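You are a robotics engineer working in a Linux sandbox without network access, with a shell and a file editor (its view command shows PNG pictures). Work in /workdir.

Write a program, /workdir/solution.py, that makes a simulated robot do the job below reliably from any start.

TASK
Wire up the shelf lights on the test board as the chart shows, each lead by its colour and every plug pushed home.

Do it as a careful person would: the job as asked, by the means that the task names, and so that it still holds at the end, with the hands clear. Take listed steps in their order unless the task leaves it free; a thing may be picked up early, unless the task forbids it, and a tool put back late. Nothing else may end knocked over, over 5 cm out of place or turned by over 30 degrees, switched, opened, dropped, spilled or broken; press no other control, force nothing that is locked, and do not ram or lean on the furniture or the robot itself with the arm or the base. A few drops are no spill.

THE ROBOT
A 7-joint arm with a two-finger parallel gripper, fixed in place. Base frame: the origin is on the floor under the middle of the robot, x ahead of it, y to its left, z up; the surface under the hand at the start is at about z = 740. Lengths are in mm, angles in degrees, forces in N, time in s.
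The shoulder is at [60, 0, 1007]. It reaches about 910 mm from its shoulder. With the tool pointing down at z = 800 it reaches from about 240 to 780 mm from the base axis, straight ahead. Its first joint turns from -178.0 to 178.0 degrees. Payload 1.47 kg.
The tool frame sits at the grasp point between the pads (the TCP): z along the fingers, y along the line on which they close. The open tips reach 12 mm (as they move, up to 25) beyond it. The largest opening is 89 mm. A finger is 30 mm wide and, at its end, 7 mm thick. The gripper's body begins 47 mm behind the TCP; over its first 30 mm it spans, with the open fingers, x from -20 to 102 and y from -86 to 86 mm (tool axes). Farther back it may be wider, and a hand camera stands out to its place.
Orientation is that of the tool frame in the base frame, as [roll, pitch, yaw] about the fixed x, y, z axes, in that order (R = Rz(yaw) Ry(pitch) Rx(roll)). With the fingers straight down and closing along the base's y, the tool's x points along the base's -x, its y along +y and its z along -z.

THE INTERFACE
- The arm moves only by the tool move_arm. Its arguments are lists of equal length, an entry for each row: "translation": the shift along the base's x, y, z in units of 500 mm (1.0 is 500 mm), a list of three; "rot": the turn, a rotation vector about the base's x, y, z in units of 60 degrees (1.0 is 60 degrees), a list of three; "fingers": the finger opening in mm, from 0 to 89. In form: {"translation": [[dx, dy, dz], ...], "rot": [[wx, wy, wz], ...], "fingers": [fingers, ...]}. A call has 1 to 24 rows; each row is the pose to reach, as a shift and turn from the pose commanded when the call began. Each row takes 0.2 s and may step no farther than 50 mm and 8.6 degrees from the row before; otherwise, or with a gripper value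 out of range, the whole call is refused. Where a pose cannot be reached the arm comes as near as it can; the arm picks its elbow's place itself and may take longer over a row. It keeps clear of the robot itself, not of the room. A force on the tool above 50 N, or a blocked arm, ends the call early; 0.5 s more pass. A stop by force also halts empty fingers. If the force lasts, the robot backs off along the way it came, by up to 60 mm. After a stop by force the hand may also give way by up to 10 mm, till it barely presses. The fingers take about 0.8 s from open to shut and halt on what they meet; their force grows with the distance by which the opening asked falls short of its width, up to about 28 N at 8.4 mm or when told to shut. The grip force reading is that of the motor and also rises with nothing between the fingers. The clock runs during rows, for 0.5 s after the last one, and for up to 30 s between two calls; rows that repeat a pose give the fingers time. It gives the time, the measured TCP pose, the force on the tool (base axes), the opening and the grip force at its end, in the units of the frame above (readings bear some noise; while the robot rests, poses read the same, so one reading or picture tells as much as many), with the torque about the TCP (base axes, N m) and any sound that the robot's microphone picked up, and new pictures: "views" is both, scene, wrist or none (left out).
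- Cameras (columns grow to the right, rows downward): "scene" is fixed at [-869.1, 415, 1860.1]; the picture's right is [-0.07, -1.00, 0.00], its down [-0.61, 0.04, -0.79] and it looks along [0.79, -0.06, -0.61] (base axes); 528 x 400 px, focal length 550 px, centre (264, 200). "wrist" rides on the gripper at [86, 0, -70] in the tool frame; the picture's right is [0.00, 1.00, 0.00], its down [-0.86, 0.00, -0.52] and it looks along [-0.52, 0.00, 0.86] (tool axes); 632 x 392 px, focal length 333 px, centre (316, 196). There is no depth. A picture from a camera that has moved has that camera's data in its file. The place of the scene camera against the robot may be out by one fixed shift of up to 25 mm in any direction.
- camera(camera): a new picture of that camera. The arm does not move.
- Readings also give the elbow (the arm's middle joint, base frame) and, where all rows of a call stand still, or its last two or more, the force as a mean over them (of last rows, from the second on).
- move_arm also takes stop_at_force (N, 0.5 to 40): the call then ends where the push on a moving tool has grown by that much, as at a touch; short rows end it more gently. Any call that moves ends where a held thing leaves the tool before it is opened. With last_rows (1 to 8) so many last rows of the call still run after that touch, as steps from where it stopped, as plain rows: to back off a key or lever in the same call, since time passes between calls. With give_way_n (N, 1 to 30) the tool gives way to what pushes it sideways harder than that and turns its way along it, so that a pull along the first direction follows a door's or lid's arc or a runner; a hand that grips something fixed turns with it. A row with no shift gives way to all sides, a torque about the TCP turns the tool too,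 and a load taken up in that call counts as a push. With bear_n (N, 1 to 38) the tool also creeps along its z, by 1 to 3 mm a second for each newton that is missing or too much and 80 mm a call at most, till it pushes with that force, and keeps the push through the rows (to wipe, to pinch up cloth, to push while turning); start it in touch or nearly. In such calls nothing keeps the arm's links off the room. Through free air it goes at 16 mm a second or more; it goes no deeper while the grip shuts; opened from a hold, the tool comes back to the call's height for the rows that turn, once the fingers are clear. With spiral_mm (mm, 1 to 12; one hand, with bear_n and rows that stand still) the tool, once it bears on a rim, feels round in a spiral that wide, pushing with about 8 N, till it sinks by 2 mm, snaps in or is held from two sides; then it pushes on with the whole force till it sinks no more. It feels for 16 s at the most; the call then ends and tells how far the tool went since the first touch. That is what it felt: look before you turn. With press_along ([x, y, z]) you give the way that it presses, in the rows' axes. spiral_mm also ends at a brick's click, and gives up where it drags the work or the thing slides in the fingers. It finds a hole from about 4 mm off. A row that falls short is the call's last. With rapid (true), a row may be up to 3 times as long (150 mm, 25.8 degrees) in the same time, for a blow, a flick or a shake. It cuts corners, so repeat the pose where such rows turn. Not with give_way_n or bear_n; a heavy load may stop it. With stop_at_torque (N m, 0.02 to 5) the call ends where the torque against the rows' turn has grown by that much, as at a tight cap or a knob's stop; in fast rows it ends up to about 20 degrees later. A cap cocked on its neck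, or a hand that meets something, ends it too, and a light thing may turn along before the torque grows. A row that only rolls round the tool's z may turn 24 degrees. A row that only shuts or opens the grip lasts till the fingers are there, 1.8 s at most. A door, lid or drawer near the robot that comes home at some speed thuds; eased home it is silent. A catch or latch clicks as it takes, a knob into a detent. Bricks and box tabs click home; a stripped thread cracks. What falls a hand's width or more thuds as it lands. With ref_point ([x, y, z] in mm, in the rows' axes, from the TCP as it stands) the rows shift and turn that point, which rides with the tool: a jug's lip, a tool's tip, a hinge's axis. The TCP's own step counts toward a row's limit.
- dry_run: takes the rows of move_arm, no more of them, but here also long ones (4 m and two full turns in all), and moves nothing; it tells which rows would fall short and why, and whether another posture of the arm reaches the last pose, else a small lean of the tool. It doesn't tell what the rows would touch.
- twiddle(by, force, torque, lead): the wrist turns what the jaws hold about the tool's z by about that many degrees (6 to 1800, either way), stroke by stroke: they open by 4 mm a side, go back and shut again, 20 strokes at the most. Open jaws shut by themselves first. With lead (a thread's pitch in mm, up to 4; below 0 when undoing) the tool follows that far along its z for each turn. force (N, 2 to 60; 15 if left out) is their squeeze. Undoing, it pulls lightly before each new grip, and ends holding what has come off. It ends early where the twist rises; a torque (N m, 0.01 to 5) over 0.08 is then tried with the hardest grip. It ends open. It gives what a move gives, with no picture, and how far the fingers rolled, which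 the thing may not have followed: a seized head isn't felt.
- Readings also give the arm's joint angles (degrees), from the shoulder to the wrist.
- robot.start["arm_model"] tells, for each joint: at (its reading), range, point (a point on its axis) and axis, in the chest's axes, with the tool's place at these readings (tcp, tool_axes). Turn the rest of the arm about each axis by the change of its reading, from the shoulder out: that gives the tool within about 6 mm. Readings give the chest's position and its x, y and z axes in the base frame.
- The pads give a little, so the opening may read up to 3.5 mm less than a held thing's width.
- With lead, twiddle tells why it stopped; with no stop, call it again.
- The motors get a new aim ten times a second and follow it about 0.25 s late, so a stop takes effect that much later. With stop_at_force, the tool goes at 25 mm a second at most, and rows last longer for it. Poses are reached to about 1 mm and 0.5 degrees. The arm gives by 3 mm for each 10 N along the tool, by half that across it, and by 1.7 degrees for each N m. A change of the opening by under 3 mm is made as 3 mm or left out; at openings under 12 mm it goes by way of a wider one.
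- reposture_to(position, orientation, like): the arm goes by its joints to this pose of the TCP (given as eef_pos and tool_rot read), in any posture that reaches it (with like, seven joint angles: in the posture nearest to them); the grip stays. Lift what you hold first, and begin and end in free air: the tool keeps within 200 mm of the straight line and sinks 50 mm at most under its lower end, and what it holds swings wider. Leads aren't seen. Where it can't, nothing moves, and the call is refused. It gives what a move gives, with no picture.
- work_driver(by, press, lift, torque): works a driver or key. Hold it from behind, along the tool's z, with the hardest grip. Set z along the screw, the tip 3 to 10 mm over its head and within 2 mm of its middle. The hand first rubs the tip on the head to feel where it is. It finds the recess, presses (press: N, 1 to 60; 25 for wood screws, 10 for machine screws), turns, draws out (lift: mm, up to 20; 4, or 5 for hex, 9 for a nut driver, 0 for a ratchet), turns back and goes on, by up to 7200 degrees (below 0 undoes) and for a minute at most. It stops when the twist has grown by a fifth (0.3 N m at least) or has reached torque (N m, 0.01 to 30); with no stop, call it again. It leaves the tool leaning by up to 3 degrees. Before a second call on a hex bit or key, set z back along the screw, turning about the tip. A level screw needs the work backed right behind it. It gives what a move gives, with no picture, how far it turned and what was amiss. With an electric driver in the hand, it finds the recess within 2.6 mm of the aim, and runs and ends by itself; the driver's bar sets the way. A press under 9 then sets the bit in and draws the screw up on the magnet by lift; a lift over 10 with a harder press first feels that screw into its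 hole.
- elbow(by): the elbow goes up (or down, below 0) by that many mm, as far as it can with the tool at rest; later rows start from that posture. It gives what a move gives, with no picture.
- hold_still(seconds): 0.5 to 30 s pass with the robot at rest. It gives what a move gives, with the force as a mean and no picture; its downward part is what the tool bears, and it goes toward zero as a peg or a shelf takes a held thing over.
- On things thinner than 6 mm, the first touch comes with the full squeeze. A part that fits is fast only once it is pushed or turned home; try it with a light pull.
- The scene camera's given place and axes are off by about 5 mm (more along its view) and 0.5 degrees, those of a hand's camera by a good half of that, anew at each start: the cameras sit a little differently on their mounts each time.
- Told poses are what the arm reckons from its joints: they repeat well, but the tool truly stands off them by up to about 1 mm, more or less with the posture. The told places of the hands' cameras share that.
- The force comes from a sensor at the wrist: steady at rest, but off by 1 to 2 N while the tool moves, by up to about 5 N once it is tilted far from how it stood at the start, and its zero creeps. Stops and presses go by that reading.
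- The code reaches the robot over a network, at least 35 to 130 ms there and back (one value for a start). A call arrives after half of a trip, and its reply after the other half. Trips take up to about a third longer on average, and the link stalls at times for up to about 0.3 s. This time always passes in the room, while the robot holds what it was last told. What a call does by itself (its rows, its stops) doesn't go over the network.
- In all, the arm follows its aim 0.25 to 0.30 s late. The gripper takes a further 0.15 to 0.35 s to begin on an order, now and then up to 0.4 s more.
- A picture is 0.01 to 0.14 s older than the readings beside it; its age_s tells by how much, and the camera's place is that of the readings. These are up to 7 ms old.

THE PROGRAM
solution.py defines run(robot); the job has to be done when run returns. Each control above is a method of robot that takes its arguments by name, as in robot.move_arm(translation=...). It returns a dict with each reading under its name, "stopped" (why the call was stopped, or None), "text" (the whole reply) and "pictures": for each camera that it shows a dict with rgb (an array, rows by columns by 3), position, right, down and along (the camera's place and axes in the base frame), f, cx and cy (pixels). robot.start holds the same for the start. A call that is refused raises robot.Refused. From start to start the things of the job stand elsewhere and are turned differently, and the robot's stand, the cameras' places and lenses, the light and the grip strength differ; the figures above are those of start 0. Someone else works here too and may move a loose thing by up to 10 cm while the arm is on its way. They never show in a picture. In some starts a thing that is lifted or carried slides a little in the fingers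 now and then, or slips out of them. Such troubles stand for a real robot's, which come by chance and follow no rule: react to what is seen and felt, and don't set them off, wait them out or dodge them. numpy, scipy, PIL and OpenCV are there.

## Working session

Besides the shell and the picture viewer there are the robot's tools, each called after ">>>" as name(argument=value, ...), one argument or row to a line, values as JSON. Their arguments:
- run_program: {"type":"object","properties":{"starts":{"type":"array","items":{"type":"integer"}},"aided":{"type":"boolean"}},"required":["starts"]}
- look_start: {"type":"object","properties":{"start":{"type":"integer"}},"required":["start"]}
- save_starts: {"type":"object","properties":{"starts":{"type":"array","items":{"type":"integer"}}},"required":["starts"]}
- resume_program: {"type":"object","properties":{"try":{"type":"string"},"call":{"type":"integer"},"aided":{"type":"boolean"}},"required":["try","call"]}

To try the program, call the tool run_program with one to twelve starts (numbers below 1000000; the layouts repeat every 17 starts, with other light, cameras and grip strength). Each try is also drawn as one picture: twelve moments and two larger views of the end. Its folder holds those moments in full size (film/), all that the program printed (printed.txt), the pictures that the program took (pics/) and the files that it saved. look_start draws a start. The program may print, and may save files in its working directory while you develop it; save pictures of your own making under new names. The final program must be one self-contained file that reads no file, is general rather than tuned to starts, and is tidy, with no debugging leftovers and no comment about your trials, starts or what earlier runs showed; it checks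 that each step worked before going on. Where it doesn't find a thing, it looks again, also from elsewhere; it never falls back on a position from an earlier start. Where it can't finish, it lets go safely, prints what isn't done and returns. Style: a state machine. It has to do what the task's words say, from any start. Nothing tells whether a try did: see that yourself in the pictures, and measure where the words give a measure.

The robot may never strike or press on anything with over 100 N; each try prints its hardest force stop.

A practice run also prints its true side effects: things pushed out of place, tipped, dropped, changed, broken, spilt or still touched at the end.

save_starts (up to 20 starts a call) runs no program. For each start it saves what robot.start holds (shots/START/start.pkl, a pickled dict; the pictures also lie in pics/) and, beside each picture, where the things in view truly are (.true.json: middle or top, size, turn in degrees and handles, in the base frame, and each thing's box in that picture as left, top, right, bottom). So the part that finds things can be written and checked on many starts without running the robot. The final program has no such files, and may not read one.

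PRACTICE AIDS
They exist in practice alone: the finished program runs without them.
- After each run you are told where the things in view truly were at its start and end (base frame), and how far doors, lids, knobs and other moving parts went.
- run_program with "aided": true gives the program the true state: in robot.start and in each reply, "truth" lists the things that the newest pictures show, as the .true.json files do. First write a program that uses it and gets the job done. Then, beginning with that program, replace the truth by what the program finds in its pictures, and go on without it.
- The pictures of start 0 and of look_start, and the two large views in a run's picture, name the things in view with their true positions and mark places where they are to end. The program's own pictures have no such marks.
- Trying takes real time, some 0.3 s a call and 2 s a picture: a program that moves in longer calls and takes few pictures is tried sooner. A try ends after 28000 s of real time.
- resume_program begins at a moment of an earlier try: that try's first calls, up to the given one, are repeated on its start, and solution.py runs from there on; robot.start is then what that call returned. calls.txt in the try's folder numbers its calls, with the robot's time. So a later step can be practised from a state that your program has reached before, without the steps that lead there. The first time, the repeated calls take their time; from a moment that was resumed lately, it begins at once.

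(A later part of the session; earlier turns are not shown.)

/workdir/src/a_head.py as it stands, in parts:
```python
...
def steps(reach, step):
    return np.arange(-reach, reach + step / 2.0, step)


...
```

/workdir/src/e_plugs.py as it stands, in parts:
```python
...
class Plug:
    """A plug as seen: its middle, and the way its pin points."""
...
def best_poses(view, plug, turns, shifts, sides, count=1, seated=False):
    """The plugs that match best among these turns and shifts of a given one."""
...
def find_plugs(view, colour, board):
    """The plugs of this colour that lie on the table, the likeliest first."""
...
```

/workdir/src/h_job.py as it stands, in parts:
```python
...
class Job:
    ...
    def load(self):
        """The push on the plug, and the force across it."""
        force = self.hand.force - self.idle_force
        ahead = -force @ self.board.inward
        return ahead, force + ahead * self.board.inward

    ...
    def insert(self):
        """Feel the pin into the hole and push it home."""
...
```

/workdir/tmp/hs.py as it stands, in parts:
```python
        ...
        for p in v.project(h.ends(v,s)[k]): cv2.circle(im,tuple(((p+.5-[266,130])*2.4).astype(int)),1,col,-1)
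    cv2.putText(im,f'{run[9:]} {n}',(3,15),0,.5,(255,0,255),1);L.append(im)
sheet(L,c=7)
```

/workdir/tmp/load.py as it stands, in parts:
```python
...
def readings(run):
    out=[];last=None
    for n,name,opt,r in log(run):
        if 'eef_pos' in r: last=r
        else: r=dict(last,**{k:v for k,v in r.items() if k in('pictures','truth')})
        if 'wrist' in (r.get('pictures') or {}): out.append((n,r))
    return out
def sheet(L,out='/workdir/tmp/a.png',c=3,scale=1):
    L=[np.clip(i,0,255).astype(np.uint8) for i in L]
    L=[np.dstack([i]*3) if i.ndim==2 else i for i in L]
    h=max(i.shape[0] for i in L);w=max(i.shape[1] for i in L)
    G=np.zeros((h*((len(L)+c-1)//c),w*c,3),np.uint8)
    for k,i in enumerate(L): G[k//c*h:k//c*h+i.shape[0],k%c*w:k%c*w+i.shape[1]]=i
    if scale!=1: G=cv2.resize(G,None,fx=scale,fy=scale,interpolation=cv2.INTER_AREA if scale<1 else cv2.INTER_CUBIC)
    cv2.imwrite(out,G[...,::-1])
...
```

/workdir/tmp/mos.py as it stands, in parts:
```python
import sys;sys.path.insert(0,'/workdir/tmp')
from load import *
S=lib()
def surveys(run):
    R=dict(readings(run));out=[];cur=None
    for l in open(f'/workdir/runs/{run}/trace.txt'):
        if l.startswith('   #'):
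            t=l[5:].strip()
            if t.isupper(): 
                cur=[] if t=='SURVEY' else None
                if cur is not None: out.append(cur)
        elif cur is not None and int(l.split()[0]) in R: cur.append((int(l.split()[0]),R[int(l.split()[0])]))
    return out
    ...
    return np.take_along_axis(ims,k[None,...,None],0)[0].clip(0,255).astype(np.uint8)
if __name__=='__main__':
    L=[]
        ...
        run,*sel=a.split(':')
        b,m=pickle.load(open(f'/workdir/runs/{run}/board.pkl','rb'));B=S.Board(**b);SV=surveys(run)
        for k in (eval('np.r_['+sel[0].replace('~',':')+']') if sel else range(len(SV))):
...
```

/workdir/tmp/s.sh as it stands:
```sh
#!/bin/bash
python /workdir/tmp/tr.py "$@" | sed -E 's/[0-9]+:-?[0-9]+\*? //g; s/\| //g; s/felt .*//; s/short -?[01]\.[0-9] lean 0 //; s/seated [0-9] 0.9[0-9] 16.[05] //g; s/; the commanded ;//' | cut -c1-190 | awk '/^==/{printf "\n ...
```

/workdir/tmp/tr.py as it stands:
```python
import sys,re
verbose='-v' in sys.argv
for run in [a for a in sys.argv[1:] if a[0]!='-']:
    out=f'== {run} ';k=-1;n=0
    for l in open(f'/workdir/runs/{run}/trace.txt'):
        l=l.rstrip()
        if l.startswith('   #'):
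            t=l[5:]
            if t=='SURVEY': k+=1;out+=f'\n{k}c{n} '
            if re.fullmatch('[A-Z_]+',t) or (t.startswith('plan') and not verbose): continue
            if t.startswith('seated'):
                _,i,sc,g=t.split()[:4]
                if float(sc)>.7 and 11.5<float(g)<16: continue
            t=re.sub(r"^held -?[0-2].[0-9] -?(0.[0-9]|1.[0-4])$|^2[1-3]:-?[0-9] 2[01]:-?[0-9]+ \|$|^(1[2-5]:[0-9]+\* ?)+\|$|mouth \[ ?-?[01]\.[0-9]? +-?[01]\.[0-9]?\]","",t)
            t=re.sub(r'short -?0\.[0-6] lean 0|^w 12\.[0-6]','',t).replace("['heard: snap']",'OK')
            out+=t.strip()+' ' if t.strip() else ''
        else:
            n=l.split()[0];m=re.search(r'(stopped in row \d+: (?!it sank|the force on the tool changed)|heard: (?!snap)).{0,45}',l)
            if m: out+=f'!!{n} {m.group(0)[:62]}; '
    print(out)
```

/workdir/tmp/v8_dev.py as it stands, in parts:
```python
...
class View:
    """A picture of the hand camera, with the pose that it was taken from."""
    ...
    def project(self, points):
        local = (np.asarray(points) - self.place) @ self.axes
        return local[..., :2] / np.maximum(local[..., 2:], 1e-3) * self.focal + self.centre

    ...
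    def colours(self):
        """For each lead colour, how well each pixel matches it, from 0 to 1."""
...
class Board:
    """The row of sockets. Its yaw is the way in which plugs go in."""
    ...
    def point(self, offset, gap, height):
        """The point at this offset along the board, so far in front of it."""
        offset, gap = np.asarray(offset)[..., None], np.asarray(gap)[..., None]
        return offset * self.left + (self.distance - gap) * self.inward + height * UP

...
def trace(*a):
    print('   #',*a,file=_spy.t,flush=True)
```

>>> run_program(
  starts=[51,52,55,58,59,53,54,56,60,63,65,66],
)

```text
start 51: the program ran to its end; ended at 895 s after 502 calls; force stops 0; side effects: none; picture: runs/015_start51/film.png
truly, at the start (base frame, mm): red lead middle [304.0, 298.0, 742.0]; red plug middle [374.0, 388.0, 746.0], turned -54.0 degrees; red plug middle [412.0, 336.0, 746.0], turned -54.0 degrees; yellow lead middle [163.0, 288.0, 739.0]; yellow plug middle [172.0, 401.0, 746.0], turned -21.0 degrees; yellow plug middle [231.0, 379.0, 746.0], turned -21.0 degrees; blue lead middle [471.0, 164.0, 742.0]; blue plug middle [548.0, 248.0, 746.0], turned -59.0 degrees; blue plug middle [581.0, 193.0, 746.0], turned -59.0 degrees; green lead middle [651.0, -1.0, 742.0]; green plug middle [703.0, 100.0, 746.0], turned -44.0 degrees; green plug middle [749.0, 56.0, 746.0], turned -44.0 degrees; black lead middle [357.0, 200.0, 742.0]; black plug middle [425.0, 292.0, 746.0], turned -53.0 degrees; black plug middle [464.0, 241.0, 746.0], turned -53.0 degrees
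truly, at the end (base frame, mm): red lead middle [289.0, 421.0, 761.0]; red plug middle [291.0, 559.0, 784.0], turned -45.0 degrees; red plug middle [429.0, 422.0, 784.0], turned -45.0 degrees; yellow lead middle [342.0, 360.0, 762.0]; yellow plug middle [364.0, 485.0, 784.0], turned -45.0 degrees; yellow plug middle [464.0, 386.0, 784.0], turned -45.0 degrees; blue lead middle [493.0, 215.0, 761.0]; blue plug middle [499.0, 351.0, 784.0], turned -45.0 degrees; blue plug middle [630.0, 220.0, 783.0], turned -45.0 degrees; green lead middle [541.0, 162.0, 761.0]; green plug middle [565.0, 285.0, 784.0], turned -45.0 degrees; green plug middle [665.0, 185.0, 784.0], turned -45.0 degrees; black lead middle [663.0, 51.0, 763.0]; black plug middle [761.0, 89.0, 784.0], turned -45.0 degrees; black plug middle [701.0, 149.0, 784.0], turned -45.0 degrees; short divider middle [143.0, 656.0, 767.0], turned 45.0 degrees
10 of 10 plugs are home.

start 52: the program ran to its end; ended at 1179 s after 601 calls; force stops 0; side effects: none; picture: runs/015_start52/film.png
truly, at the start (base frame, mm): red lead middle [368.0, 277.0, 744.0]; red plug middle [374.0, 391.0, 746.0], turned -23.0 degrees; red plug middle [433.0, 369.0, 746.0], turned -20.0 degrees; yellow lead middle [299.0, 420.0, 742.0]; yellow plug middle [363.0, 514.0, 746.0], turned -51.0 degrees; yellow plug middle [404.0, 465.0, 746.0], turned -51.0 degrees; blue lead middle [520.0, 66.0, 743.0]; blue plug middle [581.0, 162.0, 746.0], turned -49.0 degrees; blue plug middle [623.0, 114.0, 746.0], turned -48.0 degrees; green lead middle [624.0, 98.0, 742.0]; green plug middle [715.0, 167.0, 746.0], turned -69.0 degrees; green plug middle [738.0, 107.0, 746.0], turned -69.0 degrees; black lead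 middle [415.0, 265.0, 742.0]; black plug middle [492.0, 349.0, 746.0], turned -59.0 degrees; black plug middle [525.0, 295.0, 746.0], turned -59.0 degrees
truly, at the end (base frame, mm): red lead middle [368.0, 418.0, 765.0]; red plug middle [499.0, 421.0, 783.0], turned 137.0 degrees; red plug middle [362.0, 559.0, 784.0], turned -45.0 degrees; yellow lead middle [424.0, 374.0, 766.0]; yellow plug middle [534.0, 386.0, 784.0], turned -46.0 degrees; yellow plug middle [435.0, 485.0, 785.0], turned -45.0 degrees; blue lead middle [570.0, 242.0, 772.0]; blue plug middle [701.0, 220.0, 784.0], turned -46.0 degrees; blue plug middle [569.0, 350.0, 784.0], turned -46.0 degrees; green lead middle [612.0, 162.0, 760.0]; green plug middle [636.0, 285.0, 784.0], turned -45.0 degrees; green plug middle [736.0, 185.0, 784.0], turned -45.0 degrees; black lead middle [756.0, 36.0, 770.0]; black plug middle [772.0, 149.0, 784.0], turned -45.0 degrees; black plug middle [832.0, 89.0, 784.0], turned 134.0 degrees; wiring chart middle [818.0, 474.0, 873.0], turned -47.0 degrees
10 of 10 plugs are home.

start 55: the program ran to its end; ended at 1067 s after 590 calls; force stops 0; side effects: none; picture: runs/015_start55/film.png
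truly, at the start (base frame, mm): red lead middle [349.0, -51.0, 742.0]; red plug middle [462.0, -35.0, 746.0], turned -98.0 degrees; red plug middle [453.0, -98.0, 746.0], turned -98.0 degrees; yellow lead middle [265.0, 31.0, 739.0]; yellow plug middle [369.0, 79.0, 746.0], turned -82.0 degrees; yellow plug middle [378.0, 17.0, 746.0], turned -82.0 degrees; blue lead middle [334.0, -391.0, 742.0]; blue plug middle [447.0, -373.0, 746.0], turned -97.0 degrees; blue plug middle [439.0, -437.0, 746.0], turned -97.0 degrees; green lead middle [392.0, -574.0, 742.0]; green plug middle [481.0, -502.0, 746.0], turned -67.0 degrees; green plug middle [506.0, -561.0, 746.0], turned -67.0 degrees; black lead middle [364.0, -256.0, 742.0]; black plug middle [465.0, -201.0, 746.0], turned -78.0 degrees; black plug middle [478.0, -263.0, 746.0], turned -78.0 degrees
truly, at the end (base frame, mm): red lead middle [452.0, -8.0, 760.0]; red plug middle [551.0, 90.0, 784.0], turned -90.0 degrees; red plug middle [551.0, -105.0, 784.0], turned -90.0 degrees; yellow lead middle [465.0, -90.0, 764.0]; yellow plug middle [551.0, -155.0, 784.0], turned -90.0 degrees; yellow plug middle [551.0, -15.0, 784.0], turned -90.0 degrees; blue lead middle [451.0, -298.0, 763.0]; blue plug middle [551.0, -205.0, 784.0], turned -90.0 degrees; blue plug middle [551.0, -390.0, 784.0], turned -90.0 degrees; green lead middle [447.0, -368.0, 761.0]; green plug middle [551.0, -298.0, 784.0], turned -90.0 degrees; green plug middle [551.0, -440.0, 784.0], turned -90.0 degrees; black lead middle [457.0, -541.0, 760.0]; black plug middle [551.0, -575.0, 784.0], turned -90.0 degrees; black plug middle [551.0, -490.0, 784.0], turned -90.0 degrees; short divider middle [515.0, 263.0, 767.0], turned 0.0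 degrees
10 of 10 plugs are home.

start 58: the program ran to its end; ended at 1060 s after 602 calls; force stops 0; side effects: none; picture: runs/015_start58/film.png
truly, at the start (base frame, mm): red lead middle [382.0, -117.0, 742.0]; red plug middle [470.0, -45.0, 746.0], turned -67.0 degrees; red plug middle [495.0, -103.0, 746.0], turned -67.0 degrees; yellow lead middle [379.0, 104.0, 742.0]; yellow plug middle [493.0, 106.0, 746.0], turned -105.0 degrees; yellow plug middle [476.0, 44.0, 746.0], turned -105.0 degrees; blue lead middle [296.0, -441.0, 742.0]; blue plug middle [388.0, -374.0, 746.0], turned -70.0 degrees; blue plug middle [410.0, -433.0, 746.0], turned -70.0 degrees; green lead middle [396.0, -596.0, 742.0]; green plug middle [501.0, -550.0, 746.0], turned -82.0 degrees; green plug middle [509.0, -613.0, 746.0], turned -82.0 degrees; black lead middle [355.0, -223.0, 742.0]; black plug middle [465.0, -194.0, 746.0], turned -91.0 degrees; black plug middle [463.0, -258.0, 746.0], turned -91.0 degrees
truly, at the end (base frame, mm): red lead middle [453.0, -58.0, 760.0]; red plug middle [551.0, 40.0, 784.0], turned -90.0 degrees; red plug middle [551.0, -155.0, 784.0], turned -90.0 degrees; yellow lead middle [462.0, -136.0, 766.0]; yellow plug middle [551.0, -205.0, 784.0], turned -90.0 degrees; yellow plug middle [550.0, -65.0, 784.0], turned -89.0 degrees; blue lead middle [451.0, -346.0, 761.0]; blue plug middle [551.0, -255.0, 784.0], turned -90.0 degrees; green lead middle [447.0, -416.0, 762.0]; black lead middle [446.0, -591.0, 760.0]; short divider middle [515.0, 213.0, 767.0], turned 0.0 degrees; short divider middle [515.0, 255.0, 767.0], turned 0.0 degrees; slotted block middle [515.0, 255.0, 749.0], turned -90.0 degrees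; short divider middle [515.0, 297.0, 767.0], turned 0.0 degrees; compartment lid middle [350.0, 270.0, 752.0], turned -84.0 degrees; wiring chart middle [815.0, -281.0, 873.0], turned -100.0 degrees
10 of 10 plugs are home.

start 59: the program ran to its end; ended at 1061 s after 581 calls; force stops 0; side effects: none; picture: runs/015_start59/film.png
truly, at the start (base frame, mm): red lead middle [400.0, 12.0, 742.0]; red plug middle [505.0, 56.0, 746.0], turned -84.0 degrees; red plug middle [512.0, -8.0, 746.0], turned -84.0 degrees; yellow lead middle [275.0, 43.0, 740.0]; yellow plug middle [359.0, 121.0, 746.0], turned -63.0 degrees; yellow plug middle [386.0, 65.0, 747.0], turned -62.0 degrees; blue lead middle [391.0, -357.0, 742.0]; blue plug middle [498.0, -319.0, 746.0], turned -87.0 degrees; blue plug middle [502.0, -383.0, 746.0], turned -87.0 degrees; green lead middle [397.0, -466.0, 742.0]; green plug middle [507.0, -495.0, 746.0], turned -121.0 degrees; green plug middle [474.0, -550.0, 746.0], turned -121.0 degrees; black lead middle [370.0, -256.0, 742.0]; black plug middle [460.0, -186.0, 746.0], turned -68.0 degrees; black plug middle [484.0, -245.0, 746.0], turned -68.0 degrees
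truly, at the end (base frame, mm): red lead middle [452.0, 42.0, 761.0]; red plug middle [551.0, 140.0, 784.0], turned -90.0 degrees; red plug middle [550.0, -55.0, 784.0], turned -90.0 degrees; yellow lead middle [448.0, -28.0, 760.0]; yellow plug middle [551.0, 35.0, 784.0], turned -90.0 degrees; yellow plug middle [551.0, -105.0, 784.0], turned -90.0 degrees; blue lead middle [455.0, -255.0, 765.0]; blue plug middle [551.0, -340.0, 783.0], turned 92.0 degrees; blue plug middle [551.0, -155.0, 784.0], turned -90.0 degrees; green lead middle [447.0, -318.0, 762.0]; green plug middle [551.0, -248.0, 784.0], turned -90.0 degrees; green plug middle [551.0, -390.0, 784.0], turned -90.0 degrees; black lead middle [449.0, -477.0, 773.0]; black plug middle [551.0, -525.0, 783.0], turned -90.0 degrees; black plug middle [551.0, -440.0, 784.0], turned 90.0 degrees; short divider middle [515.0, 313.0, 767.0], turned 0.0 degrees
10 of 10 plugs are home.

start 53: the program ran to its end; ended at 1018 s after 525 calls; force stops 0; side effects: none; picture: runs/015_start53/film.png
truly, at the start (base frame, mm): red lead middle [355.0, 267.0, 743.0]; red plug middle [378.0, 383.0, 746.0], turned -26.0 degrees; red plug middle [431.0, 347.0, 746.0], turned -24.0 degrees; yellow lead middle [275.0, 439.0, 742.0]; yellow plug middle [341.0, 533.0, 746.0], turned -51.0 degrees; yellow plug middle [381.0, 483.0, 746.0], turned -51.0 degrees; blue lead middle [560.0, 79.0, 744.0]; blue plug middle [582.0, 190.0, 746.0], turned -26.0 degrees; blue plug middle [638.0, 163.0, 746.0], turned -32.0 degrees; green lead middle [622.0, 71.0, 742.0]; green plug middle [699.0, 156.0, 746.0], turned -58.0 degrees; green plug middle [732.0, 101.0, 746.0], turned -58.0 degrees; black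 lead middle [451.0, 255.0, 744.0]; black plug middle [535.0, 333.0, 746.0], turned -63.0 degrees; black plug middle [564.0, 276.0, 746.0], turned -64.0 degrees; short divider middle [178.0, 692.0, 767.0], turned 45.0 degrees
truly, at the end (base frame, mm): red lead middle [328.0, 456.0, 757.0]; red plug middle [326.0, 595.0, 784.0], turned -45.0 degrees; red plug middle [464.0, 457.0, 784.0], turned -45.0 degrees; yellow lead middle [392.0, 408.0, 764.0]; yellow plug middle [499.0, 422.0, 784.0], turned -45.0 degrees; yellow plug middle [400.0, 520.0, 784.0], turned -45.0 degrees; blue lead middle [537.0, 247.0, 765.0]; blue plug middle [665.0, 255.0, 784.0], turned 136.0 degrees; blue plug middle [535.0, 386.0, 784.0], turned -45.0 degrees; green lead middle [576.0, 197.0, 762.0]; green plug middle [601.0, 320.0, 784.0], turned -45.0 degrees; green plug middle [701.0, 220.0, 784.0], turned -45.0 degrees; black lead middle [704.0, 83.0, 759.0]; black plug middle [796.0, 125.0, 784.0], turned -45.0 degrees; black plug middle [736.0, 185.0, 784.0], turned -45.0 degrees; short divider middle [178.0, 692.0, 767.0], turned 45.0 degrees
10 of 10 plugs are home.

start 54: the program ran to its end; ended at 1003 s after 560 calls; force stops 0; side effects: none; picture: runs/015_start54/film.png
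truly, at the start (base frame, mm): red lead middle [330.0, 253.0, 744.0]; red plug middle [329.0, 367.0, 746.0], turned -15.0 degrees; red plug middle [391.0, 350.0, 747.0], turned -15.0 degrees; yellow lead middle [185.0, 441.0, 742.0]; yellow plug middle [285.0, 496.0, 746.0], turned -78.0 degrees; yellow plug middle [299.0, 433.0, 746.0], turned -78.0 degrees; blue lead middle [495.0, 21.0, 742.0]; blue plug middle [519.0, 132.0, 746.0], turned -28.0 degrees; blue plug middle [575.0, 102.0, 746.0], turned -28.0 degrees; green lead middle [602.0, -70.0, 742.0]; green plug middle [621.0, 42.0, 746.0], turned -26.0 degrees; green plug middle [679.0, 14.0, 746.0], turned -26.0 degrees; black lead middle [337.0, 252.0, 744.0]; black plug middle [434.0, 312.0, 746.0], turned -76.0 degrees; black plug middle [451.0, 252.0, 746.0], turned -75.0 degrees
truly, at the end (base frame, mm): red lead middle [333.0, 394.0, 777.0]; red plug middle [325.0, 523.0, 784.0], turned 135.0 degrees; red plug middle [464.0, 386.0, 783.0], turned 134.0 degrees; yellow lead middle [377.0, 325.0, 762.0]; yellow plug middle [400.0, 450.0, 784.0], turned -45.0 degrees; yellow plug middle [499.0, 351.0, 784.0], turned -45.0 degrees; blue lead middle [531.0, 178.0, 761.0]; blue plug middle [535.0, 316.0, 784.0], turned -45.0 degrees; blue plug middle [665.0, 185.0, 784.0], turned -46.0 degrees; green lead middle [576.0, 126.0, 761.0]; green plug middle [601.0, 250.0, 784.0], turned -45.0 degrees; green plug middle [701.0, 149.0, 784.0], turned -45.0 degrees; black lead middle [694.0, 23.0, 760.0]; black plug middle [796.0, 54.0, 784.0], turned -45.0 degrees; black plug middle [736.0, 114.0, 784.0], turned -45.0 degrees; wiring chart middle [806.0, 391.0, 873.0], turned -45.0 degrees
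10 of 10 plugs are home.

start 56: the program ran to its end; ended at 1017 s after 566 calls; force stops 0; side effects: none; picture: runs/015_start56/film.png
truly, at the start (base frame, mm): red lead middle [408.0, 31.0, 744.0]; red plug middle [523.0, 35.0, 746.0], turned -102.0 degrees; red plug middle [505.0, -26.0, 746.0], turned -105.0 degrees; yellow lead middle [393.0, 92.0, 742.0]; yellow plug middle [479.0, 168.0, 746.0], turned -65.0 degrees; yellow plug middle [506.0, 110.0, 746.0], turned -67.0 degrees; blue lead middle [365.0, -339.0, 742.0]; blue plug middle [466.0, -303.0, 746.0], turned -97.0 degrees; blue plug middle [459.0, -366.0, 746.0], turned -97.0 degrees; green lead middle [260.0, -404.0, 738.0]; green plug middle [364.0, -358.0, 747.0], turned -83.0 degrees; green plug middle [372.0, -421.0, 746.0], turned -83.0 degrees; black lead middle [379.0, -217.0, 742.0]; black plug middle [476.0, -156.0, 746.0], turned -74.0 degrees; black plug middle [494.0, -218.0, 746.0], turned -74.0 degrees
truly, at the end (base frame, mm): red lead middle [454.0, 44.0, 760.0]; red plug middle [551.0, 140.0, 784.0], turned -90.0 degrees; red plug middle [551.0, -55.0, 784.0], turned -90.0 degrees; yellow lead middle [447.0, -36.0, 761.0]; yellow plug middle [551.0, 35.0, 784.0], turned -90.0 degrees; yellow plug middle [551.0, -105.0, 784.0], turned -90.0 degrees; blue lead middle [461.0, -259.0, 758.0]; blue plug middle [551.0, -155.0, 784.0], turned -90.0 degrees; blue plug middle [551.0, -340.0, 784.0], turned -90.0 degrees; green lead middle [448.0, -321.0, 759.0]; green plug middle [551.0, -248.0, 783.0], turned -90.0 degrees; green plug middle [551.0, -390.0, 784.0], turned -90.0 degrees; black lead middle [446.0, -478.0, 760.0]; black plug middle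 [551.0, -440.0, 784.0], turned -90.0 degrees; black plug middle [551.0, -525.0, 784.0], turned -90.0 degrees; short divider middle [515.0, 313.0, 767.0], turned 0.0 degrees
10 of 10 plugs are home.

start 60: the program ran to its end; ended at 1122 s after 562 calls; force stops 0; side effects: none; picture: runs/015_start60/film.png
truly, at the start (base frame, mm): red lead middle [306.0, 312.0, 742.0]; red plug middle [390.0, 396.0, 746.0], turned -72.0 degrees; red plug middle [410.0, 335.0, 746.0], turned -72.0 degrees; yellow lead middle [198.0, 294.0, 742.0]; yellow plug middle [222.0, 405.0, 746.0], turned -28.0 degrees; yellow plug middle [277.0, 375.0, 746.0], turned -28.0 degrees; blue lead middle [426.0, 73.0, 743.0]; blue plug middle [527.0, 129.0, 746.0], turned -71.0 degrees; blue plug middle [539.0, 65.0, 746.0], turned -78.0 degrees; green lead middle [613.0, 32.0, 742.0]; green plug middle [657.0, 137.0, 746.0], turned -39.0 degrees; green plug middle [707.0, 97.0, 746.0], turned -39.0 degrees; black lead middle [439.0, 157.0, 742.0]; black plug middle [464.0, 269.0, 746.0], turned -26.0 degrees; black plug middle [519.0, 238.0, 746.0], turned -30.0 degrees
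truly, at the end (base frame, mm): red lead middle [331.0, 381.0, 761.0]; red plug middle [326.0, 524.0, 784.0], turned -45.0 degrees; red plug middle [464.0, 386.0, 784.0], turned -45.0 degrees; yellow lead middle [385.0, 324.0, 771.0]; yellow plug middle [499.0, 351.0, 784.0], turned 136.0 degrees; yellow plug middle [400.0, 450.0, 784.0], turned -45.0 degrees; blue lead middle [527.0, 187.0, 767.0]; blue plug middle [534.0, 315.0, 784.0], turned 135.0 degrees; green lead middle [589.0, 135.0, 766.0]; green plug middle [601.0, 250.0, 784.0], turned -45.0 degrees; black lead middle [687.0, 15.0, 760.0]; short divider middle [178.0, 621.0, 767.0], turned 45.0 degrees; short divider middle [148.0, 651.0, 767.0], turned 45.0 degrees; slotted block middle [148.0, 651.0, 749.0], turned -45.0 degrees; compartment lid middle [21.0, 544.0, 752.0], turned -39.0 degrees
10 of 10 plugs are home.

start 63: the program ran to its end; ended at 946 s after 510 calls; force stops 0; side effects: none; picture: runs/015_start63/film.png
truly, at the start (base frame, mm): red lead middle [347.0, 298.0, 745.0]; red plug middle [425.0, 383.0, 746.0], turned -59.0 degrees; red plug middle [457.0, 326.0, 746.0], turned -60.0 degrees; yellow lead middle [247.0, 329.0, 743.0]; yellow plug middle [246.0, 444.0, 746.0], turned -16.0 degrees; yellow plug middle [305.0, 424.0, 746.0], turned -15.0 degrees; blue lead middle [587.0, 115.0, 742.0]; blue plug middle [680.0, 181.0, 746.0], turned -71.0 degrees; blue plug middle [701.0, 120.0, 746.0], turned -71.0 degrees; green lead middle [580.0, -23.0, 742.0]; green plug middle [656.0, 61.0, 746.0], turned -58.0 degrees; green plug middle [689.0, 8.0, 746.0], turned -58.0 degrees; black lead middle [495.0, 182.0, 742.0]; black plug middle [519.0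, 294.0, 746.0], turned -28.0 degrees; black plug middle [575.0, 264.0, 746.0], turned -28.0 degrees
truly, at the end (base frame, mm): red lead middle [360.0, 421.0, 761.0]; red plug middle [362.0, 559.0, 784.0], turned -45.0 degrees; red plug middle [499.0, 422.0, 784.0], turned -45.0 degrees; yellow lead middle [420.0, 357.0, 769.0]; yellow plug middle [535.0, 386.0, 784.0], turned 135.0 degrees; yellow plug middle [436.0, 485.0, 784.0], turned -45.0 degrees; blue lead middle [564.0, 215.0, 761.0]; blue plug middle [570.0, 351.0, 784.0], turned -45.0 degrees; blue plug middle [701.0, 220.0, 784.0], turned -45.0 degrees; green lead middle [611.0, 162.0, 762.0]; green plug middle [636.0, 285.0, 784.0], turned -45.0 degrees; green plug middle [736.0, 185.0, 784.0], turned -45.0 degrees; black lead middle [740.0, 47.0, 759.0]; black plug middle [832.0, 89.0, 784.0], turned -45.0 degrees; black plug middle [772.0, 149.0, 784.0], turned -45.0 degrees
10 of 10 plugs are home.

start 65: the program ran to its end; ended at 1288 s after 633 calls; force stops 0; side effects: none; picture: runs/015_start65/film.png
truly, at the start (base frame, mm): red lead middle [352.0, 48.0, 743.0]; red plug middle [458.0, 49.0, 746.0], turned -110.0 degrees; red plug middle [455.0, -17.0, 746.0], turned -106.0 degrees; yellow lead middle [327.0, 138.0, 744.0]; yellow plug middle [446.0, 150.0, 746.0], turned -96.0 degrees; yellow plug middle [423.0, 90.0, 746.0], turned -97.0 degrees; blue lead middle [386.0, -221.0, 743.0]; blue plug middle [485.0, -267.0, 747.0], turned -129.0 degrees; blue plug middle [451.0, -320.0, 746.0], turned -128.0 degrees; green lead middle [395.0, -408.0, 742.0]; green plug middle [506.0, -434.0, 746.0], turned -120.0 degrees; green plug middle [474.0, -490.0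, 746.0], turned -120.0 degrees; black lead middle [409.0, -202.0, 744.0]; black plug middle [508.0, -146.0, 746.0], turned -81.0 degrees; black plug middle [523.0, -210.0, 746.0], turned -76.0 degrees
truly, at the end (base frame, mm): red lead middle [453.0, 36.0, 761.0]; red plug middle [550.0, 140.0, 784.0], turned -90.0 degrees; red plug middle [551.0, -55.0, 785.0], turned -90.0 degrees; yellow lead middle [458.0, -14.0, 768.0]; yellow plug middle [551.0, 35.0, 784.0], turned -90.0 degrees; yellow plug middle [551.0, -105.0, 784.0], turned 89.0 degrees; blue lead middle [494.0, -282.0, 764.0]; blue plug middle [551.0, -340.0, 785.0], turned -88.0 degrees; blue plug middle [551.0, -155.0, 784.0], turned -89.0 degrees; green lead middle [447.0, -317.0, 762.0]; green plug middle [551.0, -248.0, 784.0], turned -90.0 degrees; green plug middle [551.0, -390.0, 784.0], turned -89.0 degrees; black lead middle [446.0, -487.0, 759.0]; black plug middle [551.0, -440.0, 784.0], turned -90.0 degrees; black plug middle [551.0, -525.0, 784.0], turned -90.0 degrees; short divider middle [515.0, 313.0, 767.0], turned 0.0 degrees
10 of 10 plugs are home.

start 66: the program ran to its end; ended at 939 s after 520 calls; force stops 0; side effects: none; picture: runs/015_start66/film.png
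truly, at the start (base frame, mm): red lead middle [330.0, -1.0, 742.0]; red plug middle [444.0, -3.0, 746.0], turned -107.0 degrees; red plug middle [425.0, -64.0, 746.0], turned -107.0 degrees; yellow lead middle [406.0, 298.0, 742.0]; yellow plug middle [512.0, 256.0, 746.0], turned -128.0 degrees; yellow plug middle [473.0, 206.0, 746.0], turned -128.0 degrees; blue lead middle [330.0, -307.0, 744.0]; blue plug middle [408.0, -223.0, 746.0], turned -56.0 degrees; blue plug middle [440.0, -276.0, 746.0], turned -61.0 degrees; green lead middle [353.0, -333.0, 742.0]; green plug middle [465.0, -354.0, 746.0], turned -117.0 degrees; green plug middle [437.0, -411.0, 746.0], turned -114.0 degrees; black lead middle [397.0, -220.0, 742.0]; black plug middle [492.0, -158.0, 746.0], turned -73.0 degrees; black plug middle [511.0, -219.0, 746.0], turned -73.0 degrees; wiring chart middle [787.0, -91.0, 873.0], turned -88.0 degrees
truly, at the end (base frame, mm): red lead middle [452.0, 93.0, 760.0]; red plug middle [550.0, 190.0, 784.0], turned -90.0 degrees; red plug middle [551.0, -5.0, 784.0], turned -90.0 degrees; yellow lead middle [463.0, 15.0, 766.0]; yellow plug middle [551.0, -55.0, 784.0], turned -90.0 degrees; yellow plug middle [551.0, 85.0, 784.0], turned -90.0 degrees; blue lead middle [453.0, -196.0, 760.0]; blue plug middle [551.0, -105.0, 784.0], turned -90.0 degrees; green lead middle [447.0, -267.0, 762.0]; green plug middle [551.0, -198.0, 784.0], turned -90.0 degrees; black plug middle [551.0, -475.0, 784.0], turned -90.0 degrees; black plug middle [551.0, -390.0, 784.0], turned -90.0 degrees; short divider middle [515.0, 363.0, 767.0], turned 0.0 degrees; short divider middle [515.0, 405.0, 767.0], turned 0.0 degrees; slotted block middle [515.0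, 405.0, 749.0], turned -90.0 degrees; wiring chart middle [787.0, -91.0, 873.0], turned -88.0 degrees
10 of 10 plugs are home.
```

```bash
cd /workdir; tmp/s.sh $(ls runs | grep ^015_) 2>&1 | sed -E 's/held [-0-9. ]+//g; s/mouth \[[^]]*\] //g' | cut -c1-620; grep -c thud runs/015_*/trace.txt | grep -v ':0'; cmp solution.py tmp/v8_dev.py && echo same
```

```text
== 015_start51  0Y>p 1R>0 2R>2 3Y>3 4Y>1 5K>p 6K>p^ 7B>4 8B>6 9G>5 10G>7 11K>9 [12 K (-221,184) 106 > 8 HELD [ 5.7  0.  20. ] 11.3 OK ] 13>p 
== 015_start52  0Y>p 1Y>p^ 2R>0^ 3R>2 4K>p 5Y>3 [6 Y (183,165) 95 > 1 HELD [ 6.9  0.  19.3] 12.6 OK ] 7B>p^ 8G>5 9G>7 10K>8 11K>9 [12 B (-243,231) 4 > 6 HELD [ 6.7  0.  17.8] 8.6 OK ] [13 B (-308,227) -85 > 4 !!527 stopped in row 2: the held thing left the tool [] X ] [14 seated 4 0.96 18.5 seated 4 0.96 19.0 seated 4 0.96 19.0 UNPLUG 18.5 12.2 X ] 15B>4 16>p 
== 015_start53  0Y>p 1Y>p^ 2R>0^ 3R>2 [4 Y (235,232) -3 > 1 HELD [ 6.7  0.  18.2] 8.2 OK ] 5Y>3 6K>p 7K>p 8B>4^ 9B>6 10G>5 11G>7 12K>9^ 13K>8 14>p 
== 015_start54  0B>p 1B>p 2G>5 3G>7 4K>p^ [5 K (-261,232) 12 > 8 HELD [ 6.   0.  17.8] 10.6 OK ] 6K>9 7Y>p 8Y>p 9R>2 [10 R (200,101) 82 > 0 HELD [ 6.7  0.  18.4] 7.9 OK ] 11Y>3 12Y>1 13B>6^ 14B>4 15>p 
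== 015_start55  0Y>p^ 1R>0 2R>2 [3 Y (116,229) 3 > 1 w 11.9 LIFT (97,145) HELD [ 7.1  0.  16.9] 9.4 OK ] 4Y>3 5K>p [6 K (39,107) -5 > (12,229) short 9.8 lean 0 short 6.1 lean 8 X ] [7 K (-53,222) -29 > (-211,229) X ] 8B>p 9B>p 10G>5 11G>7 [12 K (-53,223) -30 > 8 X ] 13B>4 14B>6 15K>9^ 16K>8 17>p 
== 015_start56  0R>p^ 1Y>3 2Y>1 [3 R (196,232) -1 > 0 HELD [ 7.1  0.  18.2] 10.2 OK ] 4R>2 [5 K (-25,70) 15 > (-57,230) X ] 6K>p 7K>8^ 8K>9 9G>p^ 10B>4 11B>6 12G>7 [13 G (23,215) 82 > 5 HELD [ 8.9  0.  20.8] 8.3 OK ] 14>p 
== 015_start58  0Y>p 1R>2 2R>0 3K>p 4Y>1 5Y>3 6K>p 7B>4 8B>6 9G>5 [10 G (-312,57) -54 > 7 short -0.4 lean 8 [] !!426 stopped in row 12: the held thing left the tool; the commanded; X ] [11 seated 7 0.96 17.0 seated 7 0.96 16.9 seated 7 0.96 17.4 UNPLUG 16.5 12.1 X ] 12G>7 13K>9^ 14K>8 15>p 
== 015_start59  0Y>p^ 1R>2 2R>0 [3 Y (121,233) 3 > 1 w 11.9 HELD [ 7.1  0.  18. ] 7.7 OK ] 4Y>3 5K>p 6K>p 7B>4^ 8B>6 9G>5 10G>7 [11 K (-102,224) -28 > 8 X ] [12 K (-102,225) -30 > 8 X ] [13 K (-101,224) -28 > 8 X ] [14 AGAIN ['K'] AGAIN ['K'] AGAIN ['K'] AGAIN ['K'] K (-37,228) -1 > 9 LIFT (-227,139) OK ] 15K>8 16>p 
== 015_start60  0Y>p^ 1R>0 2R>2 3K>p^ [4 Y (123,232) 6 > 1 HELD [ 7.2  0.  17.6] 8.6 OK ] 5Y>3 6G>p [7 B (-88,151) -27 > 4 w 11.9 LIFT (-77,135) SLIP! 85 X !!286 heard: thud']; ] 8B>6^ 9B>4 10G>5^ 11G>7 [12 K (-299,235) -6 > 8 w 11.9 HELD [ 6.2  0.  17.9] 8.0 OK ] [13 K (-356,223) 134 > 9 X ] 14K>9 15>p 
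== 015_start63  0K>p 1K>p^ 2B>4 3B>6 4G>5 5G>7 [6 K (19,232) 0 > 9 w 11.9 LIFT (-226,140) HELD [ 6.5  0.  18.7] 6.6 OK ] 7K>8 8Y>p^ 9R>0 10R>2 [11 Y (83,231) 0 > 1 w 11.9 HELD [ 7.8  0.  17.3] 11.5 OK ] 12seated>Y 13>p 
== 015_start65  0R>p^ 1R>p^ 2R>p^ 3Y>3 4Y>1 [5 R (135,233) 6 > 2 LIFT (257,140) HELD [ 7.1  0.  16.2] 12.5 OK ] 6R>0 7G>p 8B>p^ 9G>p 10K>9^ 11K>8 12B>4 13B>6 14G>5 15G>7 16>p 
== 015_start66  0Y>p 1R>0 2R>2 3Y>1 4Y>3 5K>p^ 6B>4^ 7B>6 8G>5 9G>7 [10 K (-276,232) 8 > 8 HELD [ 7.   0.  17.6] 10.1 OK ] 11K>9 12>p 
runs/015_start60/trace.txt:1
same
```

```bash
cd /workdir && cat > tmp/miss.py <<'E'
# close looks that missed: show the picture with the expected plug
import sys,re;sys.path.insert(0,'/workdir/tmp')
from mos import *
import mos;S=mos.S
L=[]
def misses(run):
    T=open(f'/workdir/runs/{run}/trace.txt').read().split('\n');out=[]
    for i,l in enumerate(T):
        if l.strip()=='# APPROACH':
            j=i+1
            while not T[j].startswith('   #'): j+=1
            m=re.match(r'\s+# (\w+) \((-?\d+),(-?\d+)\) (-?\d+)',T[i-1])
            out.append((int(T[j-1].split()[0]),m[1],int(m[2]),int(m[3]),int(m[4]),'SETBACK' in T[j]))
    return out
if __name__=='__main__':
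  for run in sys.argv[1:]:
    b,m=pickle.load(open(f'/workdir/runs/{run}/board.pkl','rb'));B=S.Board(**b);R=dict(readings(run))
    for n,c,u,g,yaw,bad in misses(run):
        if not bad: continue
        v=S.View(R[n],m);p=B.point(B.middle+u,g,B.table+6)
        pl=S.best_poses(v,S.Plug(c,p,B.yaw+yaw),S.steps(9,1.5),S.steps(4,.5),S.steps(4,.5))[0]
        F=S.find_plugs(v,c,B)
        print(run,n,c,round(pl.score,2),[(int(np.linalg.norm(f.centre-p)),round(f.score,2)) for f in F])
        x,y=v.project(p).astype(int);im=np.pad(v.rgb,((150,150),(150,150),(0,0)))[y+60:y+240,x+60:x+240]
        k=np.pad(v.colours[c],150)[y+60:y+240,x+60:x+240,None].repeat(3,2)*255
        im=np.hstack([im,k]).clip(0,255).astype(np.uint8).copy();cv2.putText(im,f'{run[9:]} {n}',(3,15),0,.5,(255,0,255),1);L.append(im)
  sheet(L,c=4)
E
python tmp/miss.py 015_start55 015_start56 015_start59 015_start60 013_start29
```

```text
015_start55 280 black 0.88 [(129, 0.61), (5, 0.48), (10, 0.48)]
015_start55 407 black 0.86 [(130, 0.6), (126, 0.48), (11, 0.47)]
015_start56 244 black 0.84 [(63, 0.95), (6, 0.63), (22, 0.52)]
015_start59 445 black 0.74 [(64, 0.93), (57, 0.5), (12, 0.46)]
015_start59 458 black 0.87 [(64, 0.92), (57, 0.53), (9, 0.47)]
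015_start59 471 black 0.88 [(63, 0.93), (11, 0.52), (57, 0.46)]
015_start60 510 black 0.4 [(8, 0.97), (144, 0.47)]
013_start29 235 black 0.84 [(65, 0.98), (8, 0.52), (58, 0.46)]
013_start29 247 black 0.88 [(65, 0.97), (13, 0.54)]
```

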